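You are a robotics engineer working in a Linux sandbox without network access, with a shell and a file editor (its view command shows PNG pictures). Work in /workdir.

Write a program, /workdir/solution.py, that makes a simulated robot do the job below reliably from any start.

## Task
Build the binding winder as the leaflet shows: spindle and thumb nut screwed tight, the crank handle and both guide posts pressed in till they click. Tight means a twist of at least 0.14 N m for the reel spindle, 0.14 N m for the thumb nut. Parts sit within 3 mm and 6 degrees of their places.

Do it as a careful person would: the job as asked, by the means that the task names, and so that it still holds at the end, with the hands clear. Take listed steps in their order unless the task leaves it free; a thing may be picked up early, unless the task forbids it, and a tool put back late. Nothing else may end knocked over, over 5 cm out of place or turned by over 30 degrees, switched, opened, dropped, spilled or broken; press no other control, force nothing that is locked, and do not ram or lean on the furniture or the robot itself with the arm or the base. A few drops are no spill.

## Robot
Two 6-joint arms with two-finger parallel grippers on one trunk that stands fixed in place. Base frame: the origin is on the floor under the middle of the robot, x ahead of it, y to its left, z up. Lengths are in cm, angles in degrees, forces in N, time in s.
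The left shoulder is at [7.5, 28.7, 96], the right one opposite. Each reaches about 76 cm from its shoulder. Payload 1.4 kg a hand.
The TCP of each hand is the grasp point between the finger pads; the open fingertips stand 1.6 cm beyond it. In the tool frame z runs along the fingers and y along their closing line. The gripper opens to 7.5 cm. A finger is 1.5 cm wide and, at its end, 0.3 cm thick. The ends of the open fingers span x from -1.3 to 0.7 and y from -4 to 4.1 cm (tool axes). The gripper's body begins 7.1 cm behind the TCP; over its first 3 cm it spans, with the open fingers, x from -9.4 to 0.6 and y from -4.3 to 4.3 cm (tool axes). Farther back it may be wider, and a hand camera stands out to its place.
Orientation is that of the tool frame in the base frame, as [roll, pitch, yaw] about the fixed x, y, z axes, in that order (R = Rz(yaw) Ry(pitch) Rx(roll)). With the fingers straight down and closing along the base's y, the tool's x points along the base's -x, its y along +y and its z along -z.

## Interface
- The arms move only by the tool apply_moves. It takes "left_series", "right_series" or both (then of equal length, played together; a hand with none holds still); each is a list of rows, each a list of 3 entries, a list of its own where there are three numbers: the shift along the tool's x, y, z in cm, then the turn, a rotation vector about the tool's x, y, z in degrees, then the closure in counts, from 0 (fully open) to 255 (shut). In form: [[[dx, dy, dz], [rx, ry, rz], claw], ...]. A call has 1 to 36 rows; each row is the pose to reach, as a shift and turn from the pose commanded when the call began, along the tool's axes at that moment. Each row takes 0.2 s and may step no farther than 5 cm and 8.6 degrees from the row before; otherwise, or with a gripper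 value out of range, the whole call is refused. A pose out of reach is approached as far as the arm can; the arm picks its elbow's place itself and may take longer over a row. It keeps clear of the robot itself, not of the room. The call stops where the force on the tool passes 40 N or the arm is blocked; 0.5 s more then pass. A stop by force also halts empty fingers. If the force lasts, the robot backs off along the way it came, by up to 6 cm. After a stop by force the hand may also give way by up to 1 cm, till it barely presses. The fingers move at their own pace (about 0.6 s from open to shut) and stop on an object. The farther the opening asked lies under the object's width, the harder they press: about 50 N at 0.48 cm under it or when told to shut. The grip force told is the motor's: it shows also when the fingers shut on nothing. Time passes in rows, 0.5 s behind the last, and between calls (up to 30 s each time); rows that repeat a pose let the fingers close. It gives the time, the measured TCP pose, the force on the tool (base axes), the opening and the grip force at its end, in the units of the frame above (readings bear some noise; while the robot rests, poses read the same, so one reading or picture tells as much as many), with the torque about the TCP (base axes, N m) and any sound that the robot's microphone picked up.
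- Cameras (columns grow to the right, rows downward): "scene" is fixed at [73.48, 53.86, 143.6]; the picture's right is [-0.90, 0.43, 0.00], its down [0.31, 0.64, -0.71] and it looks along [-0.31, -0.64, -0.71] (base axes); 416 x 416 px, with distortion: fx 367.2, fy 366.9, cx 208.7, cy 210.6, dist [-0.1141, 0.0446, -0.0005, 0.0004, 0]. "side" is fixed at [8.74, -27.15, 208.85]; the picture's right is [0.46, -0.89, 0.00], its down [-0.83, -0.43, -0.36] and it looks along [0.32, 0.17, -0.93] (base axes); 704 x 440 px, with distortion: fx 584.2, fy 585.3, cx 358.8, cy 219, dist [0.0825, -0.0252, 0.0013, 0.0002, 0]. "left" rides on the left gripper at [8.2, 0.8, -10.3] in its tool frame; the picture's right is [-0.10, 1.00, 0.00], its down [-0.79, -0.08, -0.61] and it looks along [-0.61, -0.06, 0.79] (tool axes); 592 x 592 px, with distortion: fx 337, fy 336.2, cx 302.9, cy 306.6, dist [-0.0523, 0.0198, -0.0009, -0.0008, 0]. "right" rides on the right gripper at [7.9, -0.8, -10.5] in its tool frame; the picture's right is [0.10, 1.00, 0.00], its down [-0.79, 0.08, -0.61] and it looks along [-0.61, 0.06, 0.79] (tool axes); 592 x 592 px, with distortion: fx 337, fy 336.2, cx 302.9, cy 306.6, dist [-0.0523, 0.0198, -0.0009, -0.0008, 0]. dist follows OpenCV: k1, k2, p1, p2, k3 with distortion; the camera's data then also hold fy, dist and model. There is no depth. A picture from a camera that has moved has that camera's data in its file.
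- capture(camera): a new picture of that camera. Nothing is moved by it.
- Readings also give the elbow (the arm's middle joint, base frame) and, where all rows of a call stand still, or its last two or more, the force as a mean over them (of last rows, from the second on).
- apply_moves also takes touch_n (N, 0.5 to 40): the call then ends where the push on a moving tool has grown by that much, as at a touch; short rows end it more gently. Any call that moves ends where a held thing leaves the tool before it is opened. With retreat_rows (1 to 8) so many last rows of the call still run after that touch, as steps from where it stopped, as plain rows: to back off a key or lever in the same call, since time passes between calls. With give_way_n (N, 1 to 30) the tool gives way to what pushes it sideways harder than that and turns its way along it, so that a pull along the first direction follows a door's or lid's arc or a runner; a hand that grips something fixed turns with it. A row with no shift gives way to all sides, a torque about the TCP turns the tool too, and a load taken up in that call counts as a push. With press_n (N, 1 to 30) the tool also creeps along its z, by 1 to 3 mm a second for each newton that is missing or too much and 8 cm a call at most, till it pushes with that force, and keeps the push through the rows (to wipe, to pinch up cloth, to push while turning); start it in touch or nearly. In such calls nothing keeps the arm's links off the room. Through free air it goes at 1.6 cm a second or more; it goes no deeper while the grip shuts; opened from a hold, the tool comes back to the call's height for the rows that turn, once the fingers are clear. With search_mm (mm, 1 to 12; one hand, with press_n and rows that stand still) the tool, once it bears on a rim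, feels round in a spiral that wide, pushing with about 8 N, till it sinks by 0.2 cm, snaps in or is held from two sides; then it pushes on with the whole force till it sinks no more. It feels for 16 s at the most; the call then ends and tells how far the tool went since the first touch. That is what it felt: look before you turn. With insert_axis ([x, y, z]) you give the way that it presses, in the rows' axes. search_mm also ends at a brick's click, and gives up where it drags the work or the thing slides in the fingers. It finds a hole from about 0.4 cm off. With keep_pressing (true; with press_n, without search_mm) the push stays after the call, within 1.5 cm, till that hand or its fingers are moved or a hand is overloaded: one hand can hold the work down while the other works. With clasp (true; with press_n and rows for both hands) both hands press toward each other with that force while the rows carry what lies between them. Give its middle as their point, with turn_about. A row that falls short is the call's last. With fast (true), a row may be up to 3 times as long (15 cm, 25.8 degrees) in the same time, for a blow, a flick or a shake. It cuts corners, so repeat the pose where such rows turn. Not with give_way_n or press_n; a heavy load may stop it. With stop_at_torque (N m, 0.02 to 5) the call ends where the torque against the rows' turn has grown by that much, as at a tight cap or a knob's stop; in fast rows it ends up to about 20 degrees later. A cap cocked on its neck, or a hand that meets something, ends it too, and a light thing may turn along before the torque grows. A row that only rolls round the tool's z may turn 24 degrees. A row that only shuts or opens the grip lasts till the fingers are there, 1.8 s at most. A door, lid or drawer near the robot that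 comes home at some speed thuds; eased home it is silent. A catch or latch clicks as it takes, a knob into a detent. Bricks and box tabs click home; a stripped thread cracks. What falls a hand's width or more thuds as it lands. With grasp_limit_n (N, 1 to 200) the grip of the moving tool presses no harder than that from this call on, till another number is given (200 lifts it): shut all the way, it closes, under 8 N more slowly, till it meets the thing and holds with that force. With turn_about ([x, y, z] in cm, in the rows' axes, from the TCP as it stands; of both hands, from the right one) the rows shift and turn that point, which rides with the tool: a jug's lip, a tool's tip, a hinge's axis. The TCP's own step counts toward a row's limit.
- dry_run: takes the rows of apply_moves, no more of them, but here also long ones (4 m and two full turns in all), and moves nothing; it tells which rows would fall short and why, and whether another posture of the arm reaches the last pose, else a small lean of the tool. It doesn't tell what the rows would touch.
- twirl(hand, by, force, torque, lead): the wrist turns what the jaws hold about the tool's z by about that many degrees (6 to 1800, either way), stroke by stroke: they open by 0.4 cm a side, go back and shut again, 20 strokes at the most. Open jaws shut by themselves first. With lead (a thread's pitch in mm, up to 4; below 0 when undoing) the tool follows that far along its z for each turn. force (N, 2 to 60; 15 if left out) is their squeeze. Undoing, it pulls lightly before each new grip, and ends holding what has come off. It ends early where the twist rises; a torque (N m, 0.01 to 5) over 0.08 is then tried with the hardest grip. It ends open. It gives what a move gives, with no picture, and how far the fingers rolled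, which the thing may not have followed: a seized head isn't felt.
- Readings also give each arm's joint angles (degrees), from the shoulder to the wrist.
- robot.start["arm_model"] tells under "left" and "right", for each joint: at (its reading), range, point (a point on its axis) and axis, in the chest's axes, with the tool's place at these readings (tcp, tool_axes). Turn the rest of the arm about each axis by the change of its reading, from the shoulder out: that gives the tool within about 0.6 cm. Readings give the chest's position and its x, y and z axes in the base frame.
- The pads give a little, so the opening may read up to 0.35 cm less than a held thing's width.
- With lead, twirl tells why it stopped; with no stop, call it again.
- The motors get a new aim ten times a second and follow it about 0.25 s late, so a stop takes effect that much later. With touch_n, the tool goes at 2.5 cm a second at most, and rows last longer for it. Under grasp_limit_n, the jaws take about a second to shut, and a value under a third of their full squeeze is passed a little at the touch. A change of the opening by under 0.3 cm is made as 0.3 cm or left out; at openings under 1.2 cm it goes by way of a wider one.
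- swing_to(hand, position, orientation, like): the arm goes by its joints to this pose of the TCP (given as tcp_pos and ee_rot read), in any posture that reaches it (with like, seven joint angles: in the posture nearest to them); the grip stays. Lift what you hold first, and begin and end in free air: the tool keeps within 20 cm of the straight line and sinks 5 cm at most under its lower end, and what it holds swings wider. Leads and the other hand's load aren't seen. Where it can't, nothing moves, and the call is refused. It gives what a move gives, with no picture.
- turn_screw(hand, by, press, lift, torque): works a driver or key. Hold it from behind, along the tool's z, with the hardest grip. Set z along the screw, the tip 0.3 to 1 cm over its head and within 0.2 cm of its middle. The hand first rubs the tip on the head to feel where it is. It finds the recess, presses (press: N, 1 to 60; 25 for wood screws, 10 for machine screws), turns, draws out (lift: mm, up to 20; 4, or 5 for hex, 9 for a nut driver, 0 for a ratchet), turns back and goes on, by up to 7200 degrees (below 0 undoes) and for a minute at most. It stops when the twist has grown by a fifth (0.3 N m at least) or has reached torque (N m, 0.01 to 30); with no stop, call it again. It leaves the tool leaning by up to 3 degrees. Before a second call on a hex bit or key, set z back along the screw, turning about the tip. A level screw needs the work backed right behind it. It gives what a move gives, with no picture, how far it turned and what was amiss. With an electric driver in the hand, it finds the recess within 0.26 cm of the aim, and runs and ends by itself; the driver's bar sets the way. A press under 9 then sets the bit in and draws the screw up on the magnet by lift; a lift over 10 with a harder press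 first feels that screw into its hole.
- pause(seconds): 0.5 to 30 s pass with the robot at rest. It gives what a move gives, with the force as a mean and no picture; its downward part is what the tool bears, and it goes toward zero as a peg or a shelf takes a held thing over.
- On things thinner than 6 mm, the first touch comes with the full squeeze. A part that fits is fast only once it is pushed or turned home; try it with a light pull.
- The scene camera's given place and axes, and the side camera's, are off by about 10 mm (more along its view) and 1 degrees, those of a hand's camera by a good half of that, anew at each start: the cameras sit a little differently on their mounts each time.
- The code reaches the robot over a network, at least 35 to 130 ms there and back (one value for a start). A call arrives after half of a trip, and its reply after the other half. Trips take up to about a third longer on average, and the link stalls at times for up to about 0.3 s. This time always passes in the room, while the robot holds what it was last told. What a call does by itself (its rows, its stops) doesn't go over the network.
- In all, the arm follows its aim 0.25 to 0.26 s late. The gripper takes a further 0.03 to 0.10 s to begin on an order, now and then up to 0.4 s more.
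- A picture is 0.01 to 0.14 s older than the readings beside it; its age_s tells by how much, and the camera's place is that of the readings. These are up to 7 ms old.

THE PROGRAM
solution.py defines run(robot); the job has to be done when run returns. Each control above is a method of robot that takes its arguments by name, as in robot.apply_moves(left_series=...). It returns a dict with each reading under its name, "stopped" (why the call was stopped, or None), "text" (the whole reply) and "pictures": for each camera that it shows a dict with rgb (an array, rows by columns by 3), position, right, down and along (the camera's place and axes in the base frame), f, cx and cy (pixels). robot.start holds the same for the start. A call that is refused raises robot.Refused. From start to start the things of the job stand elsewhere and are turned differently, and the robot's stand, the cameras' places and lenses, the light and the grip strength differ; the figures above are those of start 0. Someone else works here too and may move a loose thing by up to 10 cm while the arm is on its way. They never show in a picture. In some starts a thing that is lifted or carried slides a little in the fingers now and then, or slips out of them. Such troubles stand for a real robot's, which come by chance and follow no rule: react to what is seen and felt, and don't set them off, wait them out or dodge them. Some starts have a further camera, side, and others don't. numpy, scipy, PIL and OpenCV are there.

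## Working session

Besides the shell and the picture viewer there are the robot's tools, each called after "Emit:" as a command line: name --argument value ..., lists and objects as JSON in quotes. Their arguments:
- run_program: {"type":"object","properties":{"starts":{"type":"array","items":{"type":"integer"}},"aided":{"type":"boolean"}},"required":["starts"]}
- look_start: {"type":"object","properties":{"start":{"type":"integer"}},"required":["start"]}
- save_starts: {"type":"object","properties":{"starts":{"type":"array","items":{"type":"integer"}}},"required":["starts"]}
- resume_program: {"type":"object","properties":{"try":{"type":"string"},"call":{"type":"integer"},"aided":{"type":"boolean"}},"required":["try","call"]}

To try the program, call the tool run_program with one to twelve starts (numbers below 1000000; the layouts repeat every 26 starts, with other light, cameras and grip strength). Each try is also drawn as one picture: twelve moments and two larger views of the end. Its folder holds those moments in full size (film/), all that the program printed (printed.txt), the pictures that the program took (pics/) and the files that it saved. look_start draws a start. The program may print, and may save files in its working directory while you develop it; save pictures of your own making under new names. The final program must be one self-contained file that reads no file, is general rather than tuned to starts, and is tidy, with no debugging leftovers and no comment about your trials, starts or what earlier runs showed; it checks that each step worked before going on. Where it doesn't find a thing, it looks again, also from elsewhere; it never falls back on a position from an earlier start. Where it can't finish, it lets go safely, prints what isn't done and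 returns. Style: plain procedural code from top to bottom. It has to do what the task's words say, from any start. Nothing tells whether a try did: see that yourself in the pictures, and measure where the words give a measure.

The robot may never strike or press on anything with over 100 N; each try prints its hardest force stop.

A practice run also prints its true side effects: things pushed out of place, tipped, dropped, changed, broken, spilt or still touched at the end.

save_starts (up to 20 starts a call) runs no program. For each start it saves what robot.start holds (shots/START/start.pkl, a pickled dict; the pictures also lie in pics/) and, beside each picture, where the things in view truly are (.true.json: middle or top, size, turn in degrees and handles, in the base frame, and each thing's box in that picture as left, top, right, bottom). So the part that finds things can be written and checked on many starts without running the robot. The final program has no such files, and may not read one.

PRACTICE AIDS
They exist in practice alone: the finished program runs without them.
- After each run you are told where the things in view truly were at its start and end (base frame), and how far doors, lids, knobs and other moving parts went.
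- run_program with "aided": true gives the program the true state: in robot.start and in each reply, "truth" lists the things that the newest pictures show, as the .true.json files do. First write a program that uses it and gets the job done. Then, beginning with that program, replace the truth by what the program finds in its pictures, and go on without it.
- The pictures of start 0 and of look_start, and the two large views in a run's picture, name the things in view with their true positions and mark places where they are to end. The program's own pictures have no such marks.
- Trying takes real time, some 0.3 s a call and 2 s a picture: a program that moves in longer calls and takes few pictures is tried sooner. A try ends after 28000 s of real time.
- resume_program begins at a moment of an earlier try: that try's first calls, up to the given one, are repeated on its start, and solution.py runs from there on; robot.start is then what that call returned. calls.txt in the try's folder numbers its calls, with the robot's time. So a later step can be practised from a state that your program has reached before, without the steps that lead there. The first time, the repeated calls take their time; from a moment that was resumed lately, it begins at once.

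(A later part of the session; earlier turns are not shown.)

```bash
cd /workdir; sed -n 1561,2000p final.py
```

```text
         "spacer": [(4, 0, 0)], "teal": [(3.1, .33, 0)], "cream": [(2.8, 1.16, 0)], "nut": [(2.95, .15, 0)]}
# For things that can lie: the slope of the axis from upright, and the place on it that stays at a known height.
LYING = {"spindle": (98, .9, 1.88), "crank": (84.5, 2.3, .85), "post": (90, 6, .7), "roll": (90, 2.9, 2.8), "nut": (90, 1, 1.45)}


def lying(name, yaw):
    """A thing lying on a level top, its axis toward yaw, its stoutest place over the origin."""
    slope, along, height = LYING[name.rstrip("12")]
    return pose(height * UP, spin(2, yaw) @ spin(1, slope)) @ pose(-along * UP)


def seat_of(name):
    return world.things[STEPS[name].on] @ pose(STEPS[name].at)


def goals_for(name):
    """Where a part may be let go: (pose, the rise needed over it, cost). A ring may slide down the last of the spindle alone."""
    step = STEPS[name]
    drops = [step.rests] if step.rests else [d for d in (0, 1, 2, 3, 4.5) if d < step.meets - 2]
    return [(shifted(seat_of(name), d * UP), step.meets + HOVER - d, .6 * (d - drops[0])) for d in drops]


def holds_on(name, elbow_room):
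    """The ways to grip a part, each with its tool poses all round the part's axis, in the part's frame."""
    found, form = [], form_of(name)
    for width, height, cost in GRIPS[name.rstrip("12")]:
        for pitch in np.arange(-10 if name == "cream" else -35, 63, 2.5) if name in FLAT else np.arange(-150, 151, 5.0):
            lean = np.radians(pitch)
            level = height + (name in FLAT) * (.2 + .55 * (np.cos(lean) + abs(np.sin(lean))))
            hold = SimpleNamespace(width=width, opening=min(7.5, width + 2 * elbow_room), height=level, across=True,
                                   cost=cost + (pitch / 90) ** 2, poses=pose(level * UP, tool_axes(AZIMUTHS, pitch)) @ pose(-PAD))
            points = carry(inv(hold.poses[0]), form.skin)
            depth = [(carry(inv(T), points) @ body.planes[:, :3].T + body.planes[:, 3]).max(1).min()
                     for T, body in hand_bodies(np.eye(4), hold.opening)]
            if min(depth[:4]) > .08 and min(depth[4:]) > .5:
                found.append(hold)
    for hold in found[::2] if name == "nut" else ():
        found.append(SimpleNamespace(**{**vars(hold), "height": 1.6 - hold.height, "poses": pose(1.6 * UP, spin(0, 180)) @ hold.poses}))
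    for turn, short in product((90, -90), (0, .4)) if name in ("crank", "roll") else ():
        found.append(SimpleNamespace(width=form.top, opening=min(7.5, form.top + 2 * elbow_room), height=form.top / 2, across=False,
                                     cost=4 + 10 * short, poses=pose(form.top / 2 * UP, spin(2, AZIMUTHS) @ spin(0, turn)) @ pose(-PAD * (1 + short))))
    return found


def pose_costs(hand, poses, gap, ground, rise, spare=0.0):
    """How awkward it is to have the tool at these poses and to rise from them; infinite where it can't be done."""
    q, room = joints_for(hand, poses)
    room = np.minimum(room, joints_for(hand, pose(rise * way_off(poses)) @ poses)[1])
    cost = strain(q, room - spare) + (poses[..., 2, 1] / .25) ** 2
    cost += 4 * ((poses[..., 0, 3] < 42) & (SIDE[hand] * poses[..., 1, 3] < -24))
    for T in world.arm[hand].shunned:
        cost += 3 * ((norm(poses[..., :3, 3] - T[:3, 3]) < 5) & ((poses[..., :3, :3] * T[:3, :3]).sum((-1, -2)) > 2.8))
    k = np.nonzero(cost < 12)
    if len(k[0]):
        points = hand_skin(gap)
        comfort = np.clip(.25 + .15 * (norm(points[:, [0, 2]] - [0, 1.5]) - .6), .25, 1.5)
        ease = np.minimum((clearance(ground, carry(poses[k], points)) / comfort).min(-1), clearance(ground, link_skin(hand, q[k])).min(-1))
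        hidden = clearance(ground, carry(poses[k], SIGHT_LINE)).min(-1) < 0
        cost[k] += np.where(ease > .28, 6 * (1 - np.minimum(ease, 1)) ** 2 + 1.5 * hidden, np.inf)
    return np.where(cost < 12, cost, np.inf)


def hold_costs(holds, stops, ground):
    """For each hand, hold, stop and azimuth: the cost of holding a part there. A stop is (pose, rise, cost)."""
    table = np.zeros((2, len(holds), len(stops), len(AZIMUTHS)))
    for gap in {hold.opening for hold in holds}:
        k = [i for i, hold in enumerate(holds) if hold.opening == gap]
        poses, own = np.array([holds[i].poses for i in k]), np.array([holds[i].cost for i in k])
        for h, hand in enumerate(HANDS):
            for s, (T, rise, cost) in enumerate(stops):
                table[h, k, s] = pose_costs(hand, T @ poses, gap, ground, rise, .7) + cost + own[:, None] / 2
    return table


def free_spots(name, ground, askew=False):
    """Stops at which a part can be put down on the mat for a new grip: standing, lying or, with askew, leaning as it does now."""
    spots, R = [], place_of(name)[:3, :3]
    ahead, aside = (a.ravel() for a in np.meshgrid(np.arange(-15, 15, 1.0), np.arange(-34, 35, 2.0)))
    border, margin = (.8, -2) if name in ("teal", "cream") else (2, -1)
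    points = np.column_stack([ahead + world.mat[0], aside + world.mat[1], 0 * ahead + MAT_Z])
    starts = [] if name in PRESSED else [pose()]
    if askew:
        starts = [pose(-(form_of(name).rough @ R[2]).min() * UP, spin(2, yaw) @ R) for yaw in range(0, 360, 30)]
    elif name in LYING and tilt(R) > 30 or name in PRESSED:
        starts += [lying(name, yaw) for yaw in range(0, 360, 30)]
    for start in starts:
        footprint = carry(start, form_of(name).skin)[:, :2] + points[:, None, :2]
        on_mat = (np.abs(footprint - world.mat) < MAT_HALF - border).all((1, 2))
        free = points[on_mat & (ground[map_cells(footprint)][..., margin] < MAT_Z + .01).all(1)]
        for wish in ((40, 0), (50, 0), (42, 22), (42, -20), (52, 24), (50, -24)) if len(free) else ():
            T = shifted(start, free[np.argmin(norm(free[:, :2] - wish))])
            spots += [T] * all(np.abs(T - other).max() > .1 for other in spots)
    return [(T, 3, 0) for T in spots]


def best_move(name, holds, aims, ground, goals, later):
    """The first pick and place on the best way to one of the goals, by way of the mat where one grip won't do.

    The aims tell how far askew and how much too high the fingers may come. With later, the ground as it will be
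    in the part's turn, the first move has to end on the mat."""
    place = world.things[name]
    pivot = carry(place, holds[0].height * UP)
    starts = [(shifted(turned(place, pivot, skew * UP), high * UP), 3, abs(skew) / 15 + 4 * high) for skew, high in aims]
    start = hold_costs(holds, starts, ground).reshape(2, len(holds), -1)
    end = hold_costs(holds, goals, ground if later is None else later).min((2, 3))
    stops, total = goals, start.min(2) + end + (0 if later is None else np.inf)
    if total.min() > 9 and np.isfinite(start.min()):
        both = ground if later is None else np.maximum(ground, later)
        spots, lift = free_spots(name, both), max(high for _, high in aims) * UP
        each = hold_costs(holds, [(shifted(T, lift), *more) for T, *more in spots], both).min(3)
        flat = each.reshape(end.size, len(spots))
        onward = (flat + end.reshape(-1, 1)).min(0) + 6
        onward = np.minimum(onward, ((flat[:, :, None] + flat[:, None]).min(0) + onward + 6).min(1, initial=np.inf))
        by_mat = start.min(2) + (each + onward).min(2, initial=np.inf)
        if by_mat.min() < total.min():
            stops, total = [(T, rise, cost) for (T, rise, _), cost in zip(spots, onward) if np.isfinite(cost)], by_mat
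    h, i = np.unravel_index(total.argmin(), total.shape)
    s, a = divmod(start[h, i].argmin(), len(AZIMUTHS))
    return SimpleNamespace(hand=HANDS[h], hold=holds[i], pick=inv(place) @ starts[s][0] @ holds[i].poses[a],
                           stops=stops, final=stops is goals, cost=total.min())


def plan_move(name, goals, later=None):
    """The best move. Where room is short the fingers open less or grip higher; the crank they can also swing round as they shut."""
    ways = [(0, .8, [(0, 0)]), (3, .4, [(0, 0), (0, .33)])]
    ways += [(5, 1.3, [(skew, high) for skew in (-40, -20, 20, 40) for high in (0, .33)])] * (name == "crank")
    best, ground = None, relief(name)
    for penalty, elbow_room, aims in ways:
        if best is None or best.cost > penalty + 11:
            plan = best_move(name, holds_on(name, elbow_room), aims, ground, goals, later)
            plan.cost += penalty
            best = plan if best is None or plan.cost < best.cost else best
    return best


def plan_ahead(name):
    """A move to make now, if the steps before a part's own would shut it in; otherwise None."""
    present = world.things
    world.things = dict(present)
    for earlier in list(STEPS)[:list(STEPS).index(name)]:
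        world.things[earlier] = seat_of(earlier)
    goals, later = goals_for(name), relief(name)
    waiting = plan_move(name, goals).cost
    world.things = present
    plan = plan_move(name, goals, later) if waiting > 12 else None
    return plan if plan and plan.cost + 2 < waiting else None


def plan_place(hand, stops):
    """The best of the stops for the part as it really lies in the hand, and the tool's pose there; None if none will do."""
    arm = world.arm[hand]
    if not stops:
        return None
    poses = np.array([T @ pose(R=spin(2, AZIMUTHS)) @ inv(arm.grip) for T, _, _ in stops])
    ground = relief()
    costs = np.array([pose_costs(hand, each, arm.hold.opening, ground, rise) + cost for each, (_, rise, cost) in zip(poses, stops)])
    if not np.isfinite(costs).any():
        return None
    s, a = np.unravel_index(costs.argmin(), costs.shape)
    return stops[s][0], poses[s, a]


def plan_rake(name):
    """The hand, the tool pose behind a part and the level way along which the fingertips pull it to where it can be gripped."""
    T, ground, with_part = world.things[name], relief(name), relief()
    points, holds, best = carry(T, form_of(name).rough), holds_on(name, .8), (np.inf, None)
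    bottom, axes = points[:, 2].min(), tool_axes(*np.meshgrid(AZIMUTHS, np.arange(0, 61, 5.0)))
    middle = carry(T, form_of(name).weight)
    poses = pose([*middle[:2], bottom + .4], axes) @ pose((-.55, 0, -1.55))
    for way in circle(1, 0, count=16):
        if max(ground[map_cells((points + middle) / 2 + far * way)][:, 0].max() for far in (1.5, 3, 4.5)) > bottom + .3:
            continue
        gripping = hold_costs(holds, [(shifted(T, far * way + .33 * UP), 3, far) for far in range(3, 16, 3)], ground).min()
        overhang = max(0, ((middle - points) @ way).max() - 2.5)
        for hand, behind, aside in product(HANDS, np.arange(1.5, 4.6, .5), (0, -.5, .5)) if gripping < best[0] else ():
            starts = shifted(poses, aside * np.cross(UP, way) - (overhang + behind) * way)
            cost = np.max([pose_costs(hand, shifted(starts, far * way), RAKE_GAP, ground if far else with_part, 3)
                           for far in np.linspace(0, RAKE_STROKE, 4)], axis=0) + gripping + behind + 4 * abs(aside)
            if cost.min() < best[0]:
                best = cost.min(), (hand, starts[np.unravel_index(cost.argmin(), cost.shape)], way)
    if best[1] is None:
        raise Trouble("no hand gets at the " + name)
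    return best[1]


def plan_strokes(name, angle, widest):
    """The hand, the hold and the first tool pose of an easy clockwise stroke, as long as can be up to angle."""
    T, holds = world.things[name], holds_on(name, .8)
    table = hold_costs(holds, [(T, 1, 0)], relief(name))[:, :, 0, ::-1]
    table += np.array([5 * widest * (hold.width < 2) for hold in holds])[:, None]
    best = (-np.inf, None)
    for h, i, a in zip(*np.nonzero(np.isfinite(table))):
        costs = np.roll(table[h, i], -a)[:min(20, int(angle / 10) + 2)]
        steps = np.arange(len(costs))
        worth = (10 * steps / (1 + steps / 25) - 8 * np.maximum.accumulate(costs))[1:]
        if worth.max() > best[0]:
            best = (worth.max(), SimpleNamespace(hand=HANDS[h], hold=holds[i], tool=T @ holds[i].poses[-1 - a], by=10.0 * (1 + worth.argmax())))
    if best[1] is None:
        raise Trouble("no hand can turn the " + name)
    return best[1]


# ---------------------------------------------------------------- picking and putting down

def holder(name):
    return next((hand for hand in HANDS if world.arm[hand].held == name), None)


def approach(name, hand, grasp, hold):
    """Brings the open fingers near a grasp, which is given in the part's frame, and checks there that the part is still in place."""
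    world.arm[hand].hold, world.trying = hold, (hand, world.things[name] @ grasp)
    park(OTHER[hand])
    travel(hand, joints_for(hand, above(hand, world.things[name] @ grasp, hold.opening))[0], hold.opening)
    view = look(hand)
    T, share = fit_pose(name, world.things[name], [view], [.3, .3, .5, .08, .08, .03])
    if share < (.23 if world.doubted == name else .32) and exposure(name, T, [view]) > .15:
        world.doubted = name
        raise Trouble("the " + name + " is no longer where it was")
    return T


def shut_on(name, hand, hold, force):
    set_fingers(hand, 0, force, 4)
    gap = world.arm[hand].gap
    if not -.4 < gap - hold.width < .25:
        raise Trouble("the fingers did not get the " + name)


def seated_grip(grip, hold):
    """A part's pose in the tool frame, once the closing fingers have centred it."""
    point, axis = carry(grip, hold.height * UP), grip[:3, 2]
    level = unit(axis * [1, 0, 1]) if hold.across else axis
    return shifted(turned(grip, point, np.degrees(np.cross(axis, level))), (0, -point[1], 0))


def sight_held(hand, views, wary=False, convincing=.85):
    """Measures how the part lies in the hand. It may have slid between the fingers, a little or all along its length.

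    That is looked into unless the share of its outline found in place is convincing. The small rings show too little
    of themselves: they are taken to lie as they were gripped, unless wary."""
    arm = world.arm[hand]
    name, height = arm.held, carry(inv(arm.grip), PAD)[2]
    pivot, axis, small = carry(arm.grip, height * UP), arm.grip[:3, 2], name in ("spacer", "nut")
    spread = [.15] * 3 + [.04] * 3 if small else [2.5, 3, 2.5, .3, .15, .3] if name == "crank" else [1, 3, 1, .3, .15, .3]

    def fit(start):
        grip, share = fit_pose(name, start, views, spread, hand, about=carry(inv(start), PAD)[2])
        return grip, share * min(1, 1.3 * shown(grip) / max(shown(arm.grip), .01))

    def shown(grip):
        return sum(exposure(name, view.hands[hand][0] @ grip, [view]) for view in views)

    grip, share = fit(arm.grip)
    near = np.arange(-1.2, 1.3, .15), np.arange(-1.2, 1.3, .15), [0.0] if small else np.arange(-24, 25, 3.0)
    far = np.arange(height - form_of(name).top, height, .25), np.arange(-.6, .7, .3), np.arange(-90, 91, 5.0)
    searches = [(near, .15, convincing, 1), (far, .3, max(enough(name), .45), .13)]
    for ranges, step, content, doubt in searches[:wary and len(views) > 1] if small else searches:
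        along, across, turn = (a.ravel() for a in np.meshgrid(*ranges))
        slid = pose(pivot, spin(1, turn)) @ pose(np.outer(along, axis) + np.outer(across, np.cross(axis, [0, 1, 0])) - pivot) @ arm.grip
        scores = edge_scores(name, arm.grip, slid, views, step, hand) if share < content else None
        for _ in range(0 if scores is None else 4):
            k = scores.argmax()
            other, other_share = fit(slid[k])
            moved = gap_between(other, arm.grip)
            other_share -= min(doubt, .04 + (.1 * norm(carry(other, height * UP) - pivot) + .004 * norm(moved[:3])) / len(views) ** 2)
            if other_share > share:
                grip, share = other, other_share
            scores[(np.hypot(along - along[k], across - across[k]) < 2.4 * step) & (np.abs(turn - turn[k]) < 47 * step)] = 0
    arm.grip = grip


def take(name, plan):
    """Grips a part as planned."""
    hand, arm = plan.hand, world.arm[plan.hand]
    T = approach(name, hand, plan.pick, plan.hold)
    grasp = T @ plan.pick
    glide(hand, shifted(grasp, .25 * way_off(grasp)), .5)
    world.clicked.discard(name)
    world.off_thread.discard(name)
    home_in(hand, grasp, carry(grasp, PAD), .15, height_tolerance=.1)
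    shut_on(name, hand, plan.hold, 200 if name in PRESSED else 45)
    arm.held, arm.grip = name, seated_grip(inv(tool(hand)) @ T, plan.hold)


def pick(name, plan):
    """Grips a part, lifts it and measures how it lies in the hand. Its weight is learnt anew."""
    hand, arm = plan.hand, world.arm[plan.hand]
    take(name, plan)
    arm.lag[-1], arm.lag_spread[-1], arm.lag_spread[:, -1] = LAG_MEAN[-1], 0, np.diag(LAG_SPREAD ** 2)[-1]
    try:
        rise(hand)
    except Trouble:
        set_fingers(hand, plan.hold.opening, 200)
        arm.held = None
        raise
    sight_held(hand, [look(hand)])


def tool_for(hand, goal, near):
    """The tool pose that has the held part at goal, turned about the part's axis to be like the pose near."""
    T = goal @ inv(world.arm[hand].grip)
    M = goal[:3, :3].T @ near[:3, :3] @ T[:3, :3].T @ goal[:3, :3]
    return turned(T, goal[:3, 3], goal[:3, 2] * np.degrees(np.arctan2(M[1, 0] - M[0, 1], M[0, 0] + M[1, 1])))


def let_go(hand):
    arm = world.arm[hand]
    if arm.held:
        world.things[arm.held], arm.held = place_of(arm.held), None
    set_fingers(hand, arm.hold.opening, 200)
    rise(hand)


def put_down(hand, stops):
    """Sets the held part down at the best of the stops."""
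    arm = world.arm[hand]
    name, level, askew = arm.held, free_spots(arm.held, relief()), free_spots(arm.held, relief(), askew=True)
    for spots, short in ((stops, .3), (level, .3), (level, 1.0), (askew, .3), (askew, 1.0), (askew, 2.0)):
        choice = plan_place(hand, [(shifted(T, short * UP), *more) for T, *more in spots])
        if choice:
            break
    else:
        raise Trouble("no place to put the " + name + " down")
    goal, near = shifted(choice[0], -short * UP), choice[1]
    world.trying = hand, near
    travel(hand, joints_for(hand, above(hand, near, arm.gap))[0])
    sight_held(hand, [look(hand)])
    glide(hand, shifted(tool_for(hand, goal, near), (short - .35) * UP), .4)
    miss = middle_of(name, place_of(name)) - middle_of(name, goal)
    let_go(hand)
    world.things[name] = shifted(goal, miss * [1, 1, 0])


def empty_hands(keep=None):
    for hand, arm in world.arm.items():
        if arm.held not in (None, keep):
            put_down(hand, [])


def rake(name):
    """Pulls a part that can't be gripped where it lies out into the open."""
    hand, start, way = plan_rake(name)
    world.trying = hand, start
    park(OTHER[hand])
    travel(hand, joints_for(hand, above(hand, start, RAKE_GAP))[0], RAKE_GAP)
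    look(hand)
    glide(hand, start, .5)
    drive(hand, paced(hand, joint_path(hand, line(tool(hand), shifted(start, RAKE_STROKE * way))), .3))
    world.things[name] = shifted(world.things[name], RAKE_STROKE / 2 * way)
    rise(hand)


def fetch(name):
    """Gets a part into a hand with a grip that suits its place. Returns the hand, where to let go, and the tool's pose there."""
    for _ in range(5):
        stops = []
        if not holder(name):
            plan = plan_move(name, goals_for(name))
            if not np.isfinite(plan.cost):
                rake(name)
                find(name)
                continue
            pick(name, plan)
            stops = [] if plan.final else plan.stops
        hand = holder(name)
        choice = None if stops else plan_place(hand, goals_for(name))
        if choice:
            return hand, *choice
        put_down(hand, stops)
        find(name)
    raise Trouble("no good grip on the " + name)


def bring_out(name):
    """Moves a part to an open place on the mat if the steps before its own would shut it in."""
    empty_hands()
    if name in world.things and plan_ahead(name):
        find(name)
        plan = plan_ahead(name)
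        if plan:
            pick(name, plan)
            put_down(plan.hand, plan.stops)
            find(name)


# ---------------------------------------------------------------- fitting a part onto its place

def offset(name):
    """How far a part is from its seat: sideways, in height and in tilt."""
    T, seat = place_of(name), seat_of(name)
    return norm(T[:2, 3] - seat[:2, 3]), T[2, 3] - seat[2, 3], tilt(T)


def is_on(name, height, width=.3):
    aside, over, slant = offset(name)
    return aside < width and -.4 < over < height and slant < 6


def follow_socket(views):
    """Refines where the socket is by its own edges; the flange turns at a touch."""
    angles = np.arange(-30, 30.1, .75)
    turns = world.things["cream"] @ pose(R=spin(2, angles))
    views = [view for view in views if view.T[2, 3] > turns[0, 2, 3] + 5]
    scores = edge_scores("socket", world.things["cream"], turns, views, .06) * (1 - np.abs(angles) / 120)
    T, share = fit_pose("socket", turns[scores.argmax()], views, [.01, .01, .01, .2, .2, .05], reaches=(3, 2, 2))
    if share > .35:
        world.things["cream"] = T


def follow_seat(name, views):
    """Refines where the base is, and on it the part that carries this one."""
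    T, share = fit_nearby("base", world.things["base"], views, [.01, .01, 1.5, .3, .3, .01], .8)
    if share > .45:
        moved_to("base", T)
    elif exposure("base", T, views) > .3:
        find_in("base", views)
    carrier = STEPS[name].on
    if carrier != "base":
        world.things[carrier] = fit_pose(carrier, world.things[carrier], views, [.01, .01, .01, .06, .06, .01], reaches=(4, 3, 2, 2))[0]
    if name == "crank":
        follow_socket(views)


def inspect(name):
    """Looks at a part's place from both sides and finds the part on it, at whatever height. Tells whether it is there."""
    seat, views = seat_of(name), []
    points = carry(seat, np.outer([0, .5, 1], form_of(name).top * UP))
    for hand in free_hands(seat[:3, 3]):
        views += look_at(hand, points, [name, "spindle"], heading(seat[:3, 3] - shoulder(hand)), 30, 21)
    world.things[name] = seat
    follow_seat(name, views)
    seat, best, most = seat_of(name), None, .4
    for height in np.arange(0, STEPS[name].meets + .3, .35):
        T, share = fit_pose(name, shifted(seat, height * UP), views, [1, 1, .01, .06, .06, .3])
        if share > most:
            best, most = T, share + .03
        if most > .75 and height > 1:
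            break
    world.things[name] = shifted(seat, (MAT_Z - seat[2, 3]) * UP) if best is None else best
    if name == "cream" and best is not None:
```

```bash
cd /workdir; sed -n 2001,2377p final.py
```

```text
        world.things[name] = settle_fit(name, best, views, .2)[0]
    return best is not None


def lower(hand, seat, height, near, speed):
    """Takes the held part along the seat's axis to a height over the seat."""
    start = tool_for(hand, shifted(seat, offset(world.arm[hand].held)[1] * UP), near)
    poses = line(start, tool_for(hand, shifted(seat, height * UP), near))
    return drive(hand, paced(hand, joint_path(hand, poses), speed))


def stir(hand, seat, height, near, radius):
    """Circles the held part about the seat's axis, turning it to and fro while it bears down lightly."""
    phase = np.linspace(0, 4 * np.pi, 31)
    reach = radius * np.minimum(1, np.minimum(phase, phase[::-1]) / np.pi)
    circling = pose(np.column_stack([reach * np.cos(phase), reach * np.sin(phase), 0 * phase]))
    for angle in (5, 2, 0):
        poses = circling @ around(tool_for(hand, shifted(seat, height * UP), near), seat[:3, 3], angle * np.sin(.5 * phase))
        if joints_for(hand, poses)[1].min() > 0:
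            break
    return drive(hand, joint_path(hand, poses), push=-1.8 * UP)


def watch(name, hand, near, end):
    """Brings the other hand's camera beside the held part, clear of the way that part will go."""
    seat, T = seat_of(name), tool(hand)
    heights = np.linspace(end, STEPS[name].meets + HOVER, 5)
    claimed = joints_for(hand, np.array([tool_for(hand, shifted(seat, h * UP), near) for h in heights]))[0]
    points = carry(place_of(name), np.outer([0, -1, world.arm[hand].hold.height], UP))
    azimuth = heading(np.cross(T[:3, 1], UP)) + np.array([85, -85])
    return look_at(OTHER[hand], points, [name, "spindle", "base"], azimuth, 35, 17, claimed)


def pass_rim(name, hand, near, rim, end, watched):
    """Lowers the held part past a rim, feeling round for the opening if it catches. Tells whether it got past."""
    seat, deep = seat_of(name), max(rim - .6, end - .05)
    lower(hand, seat, deep, near, .25)
    for radius in (.1, None) if name == "crank" else (.1, .2, .3, None):
        if watched and name in (*THREADED, "crank"):
            sight_held(hand, [glance(hand), look(OTHER[hand])], convincing=.45 if name == "crank" else .85)
        if offset(name)[1] < (rim + deep) / 2:
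            return True
        if radius:
            stir(hand, seat, rim - .25, near, radius)
    return False


def slide_down(name, hand, near, end):
    """Lowers a ring along the shaft in stages and works it loose where it jams. If it keeps jamming, it is left to fall."""
    jams = 0
    for height in np.linspace(offset(name)[1], end + .05, int((offset(name)[1] - end + 1.35) / 1.5) + 1)[1:]:
        lower(hand, seat_of(name), height, near, .5)
        while offset(name)[1] > height + .55:
            jams += 1
            stuck = offset(name)[1]
            lower(hand, seat_of(name), stuck + .3, near, .3)
            if jams == 3:
                return
            stir(hand, seat_of(name), stuck - .2, near, .15)
            lower(hand, seat_of(name), height, near, .3)


def slide_on(name, hand, goal, near):
    """Lines the held part up over its place by two cameras, and lowers it till it is where it may be let go."""
    step, end = STEPS[name], goal[2, 3] - seat_of(name)[2, 3]
    world.trying = hand, near
    park(OTHER[hand])
    travel(hand, joints_for(hand, tool_for(hand, shifted(seat_of(name), (step.meets + HOVER) * UP), near))[0])
    sight_held(hand, [look(hand)])
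    glide(hand, tool_for(hand, shifted(seat_of(name), (step.meets + .9) * UP), near), .4)
    for attempt in range(5):
        views = [look(hand)]
        views += watch(name, hand, near, end)
        sight_held(hand, views, wary=attempt > 0)
        follow_seat(name, views)
        mouth = shifted(seat_of(name), step.meets * UP + (attempt > 1) * circle(.12, 0, count=3)[attempt % 3])
        home_in(hand, tool_for(hand, mouth, near), mouth[:3, 3], .05, .35)
        if all(pass_rim(name, hand, near, rim, end, len(views) > 1) for rim in step.rims if rim > end):
            return slide_down(name, hand, near, end)
        lower(hand, seat_of(name), step.meets + .9, near, .4)
    put_down(hand, [])
    raise Trouble("the " + name + " does not go on")


def press_home(name, hand):
    """Pushes the held part straight down in ever firmer pulses till it clicks."""
    arm, pulse = world.arm[hand], np.r_[np.linspace(.15, 1, 7), 1, 1, 1, np.linspace(.8, 0, 5)]
    for force in (17, 23, 30):
        q, arm.lead = arm.q, np.zeros(6)
        pushing = np.outer(force * pulse, push_terms(hand, q, seat_of(name)[:3, 3])[:, 2])
        send(hand, q + lag_terms(hand, q, arm.lead) @ arm.lag - pushing, arm.opening)
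        if name in world.clicked or world.halted or offset(name)[0] > .6:
            break
    if name == "crank":
        axis = world.things["spindle"][:3, 3]
        world.things["cream"] = around(world.things["cream"], axis, heading(place_of(name)[:3, 3] - axis) - heading(seat_of(name)[:3, 3] - axis))


# ---------------------------------------------------------------- turning and screwing

PITCH = .125
THREAD_TURNS = 6
TIGHT = .14


def around(T, axis, angles):
    """The pose T turned about the upright line through a point."""
    return pose(axis, spin(2, angles)) @ pose(-np.asarray(axis)) @ T


def turn_about(stroke, start, end, speed, push=None):
    """Swings the tool about the stroke's axis, between two angles counted from where the stroke begins."""
    poses = around(stroke.tool, stroke.axis, np.linspace(start, end, int(abs(end - start) / 4) + 2))
    if not drive(stroke.hand, paced(stroke.hand, joint_path(stroke.hand, poses), speed), push=push):
        raise Trouble("the " + stroke.hand + " hand was stopped in a turn")


def twist(stroke):
    """The torque (N m) against a clockwise turn about the stroke's axis, with the joints' friction in it."""
    lever = (tool(stroke.hand)[:3, 3] - stroke.axis) / 100
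    return world.reply[stroke.hand + "_ft_torque"][2] + np.cross(lever, world.arm[stroke.hand].force)[2]


def begin_strokes(name, by, widest=False):
    """Puts open fingers round a part such that they can turn it, clockwise if by is negative."""
    stroke = plan_strokes(name, abs(by), widest)
    stroke.tool = around(stroke.tool, world.things[name][:3, 3], -min(stroke.by, by) * (by > 0))
    stroke.axis = world.things["spindle" if name == "crank" else name][:3, 3]
    approach(name, stroke.hand, inv(world.things[name]) @ stroke.tool, stroke.hold)
    glide(stroke.hand, stroke.tool, .6)
    return stroke


def take_hold(name, stroke, force):
    home_in(stroke.hand, stroke.tool, carry(stroke.tool, PAD), .15, height_tolerance=.15)
    shut_on(name, stroke.hand, stroke.hold, force)


def turn_part(name, by, force, speed):
    """Turns a part stroke by stroke, with a grip so light that the fingers slip once the part is fast."""
    stroke = begin_strokes(name, by)
    by = np.clip(by, -stroke.by, stroke.by) if name == "crank" else by
    count = int(np.ceil(abs(by) / stroke.by))
    for k in range(count):
        if k:
            turn_about(stroke, by / count, 0, 3.5)
        take_hold(name, stroke, force)
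        turn_about(stroke, 0, by / count, speed, -UP * (name in THREADED))
        set_fingers(stroke.hand, stroke.hold.opening, 200)
        sunk = np.clip(-by / count / 360 * PITCH, 0, max(offset(name)[1], 0)) * (name in THREADED)
        stroke.tool, world.things[name] = shifted(stroke.tool, -sunk * UP), shifted(world.things[name], -sunk * UP)
    for turning in {"cream", name} if name in ("cream", "crank") else ():
        world.things[turning] = around(world.things[turning], stroke.axis, by)
    rise(stroke.hand)


def tighten(name):
    """Turns a part on in small steps with a firm grip. Returns the twist that it surely bore.

    The same steps with open fingers first show how much of the reading is the arm's own friction."""
    stroke = begin_strokes(name, -18, widest=True)
    angles, idle, felt = -np.arange(0, min(stroke.by, 18) + 1, 3), [], [0]
    for start, end in zip(angles, angles[1:]):
        turn_about(stroke, start, end, .6)
        idle.append(twist(stroke))
    turn_about(stroke, angles[-1], 0, 1.5)
    take_hold(name, stroke, 200)
    for start, end, friction in zip(angles, angles[1:], idle):
        turn_about(stroke, start, end, .6, -UP)
        felt.append(twist(stroke) - friction)
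        borne = max(felt[-1] - .12, min(felt[-2:]) - .02)
        if borne > TIGHT:
            break
    let_go(stroke.hand)
    return borne


def screw_tight(name):
    """Runs a part down its thread and tightens it. One that spins idly or never sinks has missed the thread."""
    borne = []
    for _ in range(6):
        turn_part(name, -360 * np.clip(offset(name)[1] / PITCH, .15, THREAD_TURNS) - 55, 30 if name == "spindle" else 12, 2.2)
        if not inspect(name):
            raise Trouble("the " + name + " has left its thread")
        if offset(name)[1] > STEPS[name].rests - .1:
            break
        if is_on(name, .2):
            borne.append(tighten(name))
            if borne[-1] > TIGHT and inspect(name) and is_on(name, .2):
                return
    if offset(name)[1] > STEPS[name].rests - .1 or len(borne) > 4 and max(borne) < TIGHT / 2:
        world.off_thread.add(name)
    raise Trouble("the " + name + " does not get tight")


def turn_socket(handle):
    """Turns the cream flange, by its hub or by the crank, till the socket points along the base as in the leaflet."""
    for tolerance in (2.4, 2.4, 3, 3.5, 4):
        miss = wrap(heading(world.things["base"][:3, 0]) - heading((seat_of("crank") - world.things["spindle"])[:3, 3]))
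        if abs(miss) < tolerance:
            return
        turn_part(handle, miss, 18, 1.5 if handle == "cream" else .5)
        if not inspect(handle):
            raise Trouble("the " + handle + " has left its place")
    raise Trouble("the socket does not stay in line")


# ---------------------------------------------------------------- the job

def is_fitted(name):
    if name in PRESSED:
        return name in world.clicked and is_on(name, .4, 1.0)
    return name not in world.off_thread and is_on(name, STEPS[name].rests + .22)


def locate(name):
    """Finds a part, whether it is on its place already or loose."""
    near_seat = name in world.things and offset(name)[0] < 2.5
    if not (near_seat and inspect(name)):
        find(name)


def watcher_in_way(hand):
    """Whether the other arm stands where this one has to rise."""
    way = joints_for(hand, line(tool(hand), above(hand, tool(hand), world.arm[hand].gap)))[0]
    return apart(hand, arm_skin(hand, way)).min() < 5.5


def leave(name, hand):
    """Lets go of a part on its place and looks how it sits."""
    world.things[name], world.arm[hand].held = place_of(name), None
    set_fingers(hand, world.arm[hand].hold.opening, 200)
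    if watcher_in_way(hand):
        park(OTHER[hand])
    world.things[name] = shifted(seat_of(name), STEPS[name].rests * UP)
    rise(hand)
    if not inspect(name):
        raise Trouble("the " + name + " is not on its place")


def put_on(name):
    """Brings a part onto its place. A push fit binds when it leans in the fingers; a new grip there sets it straight."""
    hand, goal, near = fetch(name)
    slide_on(name, hand, goal, near)
    if name in PRESSED:
        press_home(name, hand)
        if name not in world.clicked and offset(name)[1] > STEPS[name].meets - .2:
            raise Trouble("the " + name + " has not gone into its hole")
    leave(name, hand)
    if name in PRESSED and name not in world.clicked and is_on(name, .45):
        plan = plan_move(name, goals_for(name))
        if plan.final and np.isfinite(plan.cost):
            take(name, plan)
            press_home(name, plan.hand)
            leave(name, plan.hand)
    if name in THREADED and offset(name)[1] < STEPS[name].rests - .22:
        world.off_thread.add(name)
    if not is_fitted(name):
        raise Trouble("the " + name + " does not sit in its place")


def do_step(name):
    """Carries out one step of the leaflet, from wherever its part is now."""
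    empty_hands(name)
    if not holder(name):
        locate(name)
    if holder(name) or not is_fitted(name):
        put_on(name)
    if name in THREADED:
        screw_tight(name)
    if name in ("cream", "crank"):
        turn_socket(name)
    yaw = heading(world.things[name][:3, 0]) - heading(seat_of(name)[:3, 0]) if name == "cream" else 0
    world.things[name] = seat_of(name) @ pose(R=spin(2, yaw))


def works(action, *arguments):
    """Tells whether an action went through; if not, the mishap is kept in mind."""
    try:
        action(*arguments)
        return True
    except (Trouble, world.robot.Refused, ValueError, LookupError, cv2.error) as trouble:
        world.upset = str(trouble)
        return False


def come_free(hand):
    """Lifts a hand off its work. A part that is fast on its place is let go."""
    arm = world.arm[hand]
    rest(hand)
    if arm.held in world.clicked or not arm.held and arm.opening == 0:
        let_go(hand)
    elif not works(rise, hand) and arm.held and offset(arm.held)[0] < 1 and offset(arm.held)[1] < STEPS[arm.held].meets:
        rest(hand)
        let_go(hand)


def sight_from_aside(hand):
    """Measures anew how a part lies in a hand, with the help of the other hand's camera."""
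    name, azimuth = world.arm[hand].held, heading(np.cross(tool(hand)[:3, 1], UP)) + np.array([85, -85])
    points = carry(place_of(name), np.outer([-.2, .4, 1], form_of(name).top * UP))
    sight_held(hand, [look(hand)] + look_at(OTHER[hand], points, [name], azimuth, 35, 21), wary=True)
    park(OTHER[hand])


def back_off():
    """After a mishap: frees the hands, shuns the pose that was being tried, and looks whether anything has moved."""
    if world.trying:
        world.arm[world.trying[0]].shunned.append(world.trying[1])
    world.unseen, world.trying = 0, None
    for hand in HANDS:
        if not is_parked(hand):
            works(come_free, hand)
    for hand in 2 * HANDS:
        if not world.arm[hand].held:
            works(park, hand)
    for hand in HANDS:
        if world.arm[hand].held:
            works(sight_from_aside, hand)
    if "block" in world.things and "base" in world.things:
        find("base")
        views = look_closely("block")
        if views:
            refind("block", views)
    world.upset = None


def persist(tries, action, *arguments):
    """Tries an action again after each mishap. Tells whether it worked."""
    return any((not world.upset or works(back_off)) and works(action, *arguments) for _ in range(tries))


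def find_everything():
    world.unseen = 12.2
    for hand in HANDS:
        park(hand)
    views = look_all_over()
    for name in ("base", "block", "post1", "post2", "teal", "cream", "roll", "spacer", "nut", "spindle", "crank"):
        find_in(name, views)
    if "base" not in world.things or "block" not in world.things:
        raise Trouble("the base or the post block is not in view")
    world.unseen = 0


def clear_hands():
    empty_hands()
    for hand in HANDS:
        park(hand)


def build():
    """Goes through the leaflet. The reel turns at a touch, so the crank is checked once more at the end."""
    while world.to_do:
        name = world.to_do[0]
        for later in world.to_do[1:] if name in ("spindle", "teal", "cream") else ():
            persist(3, bring_out, later)
        if not persist(7, do_step, name):
            return
        world.to_do.pop(0)
    if not persist(3, do_step, "crank"):
        world.to_do.append("crank")


def run(robot):
    wake(robot)
    world.things, world.clicked, world.off_thread, world.to_do = {}, set(), set(), list(STEPS)
    world.upset = world.trying = world.doubted = None
    world.surveys = 0
    if not any(works(find_mat) for _ in range(3)):
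        print("Nothing done (" + world.upset + ")")
        return
    world.upset = None
    if persist(2, find_everything):
        build()
    reason = world.upset
    persist(3, clear_hands)
    print("Not done: " + ", ".join(world.to_do) + " (" + reason + ")" if world.to_do else "The winder is built.")
```

```bash
cd /workdir; cp final.py solution.py; cp final.py old/final_v11.py; rm -rf old/src_v11; cp -r src old/src_v11; python3 -c "import solution; print('ok')"; ls
```

```text
ok
body.py
cal1.pkl
cal1.py
cal2.py
cal3.pkl
cal3.py
core.py
dbg.py
dims.py
ed.py
ev.py
final.py
jq.py
kin.py
lg.py
lib0.py
mk.sh
mkcp.py
mkfinal.py
mont.py
o1.txt
o2.txt
o55.pkl
o57.pkl
o83.pkl
o_028_3.pkl
o_029_14.pkl
old
p1.py
p2.py
p3.py
pics
plot.py
posts.pkl
r29.sh
replay.py
rt.py
runs
sh.py
shots
solution.py
src
st.py
start0
sv.py
t1.py
t10.py
t11.py
t12.py
t13.py
t14.py
t15.py
t16.py
t17.py
t18.py
t19.py
t2.py
t20.py
t21.py
t22.py
t23.py
t24.py
t25.py
t26.py
t27.py
t28.py
t29.py
t29b.py
t3.py
t30.py
t31.py
t32.py
t33.py
t34.py
t35.py
t36.py
t37.py
t38.py
t39.py
t4.py
t40.py
t41.py
t42.py
t43.py
t44.py
t45.py
t46.py
t47.py
t48.py
t49.py
t5.py
t50.py
t51.py
t52.py
t53.py
t54.py
t55.py
t56.py
t57.py
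t58.py
t59.py
t6.py
t60.py
t61.py
t62.py
t63.py
t64.py
t65.py
t66.py
t67.py
t68.py
t69.py
t7.py
t70.py
t71.py
t72.py
t73.py
t74.py
t75.py
t76.py
t77.py
t78.py
t79.py
t8.py
t80.py
t81.py
t82.py
t83.py
t84.py
t85.py
t86.py
t87.py
t88.py
t9.py
tr.py
v
vis.py
x_dbg.py
x_drop.py
x_e.py
x_lean.py
x_stress.py
x_survey.py
```

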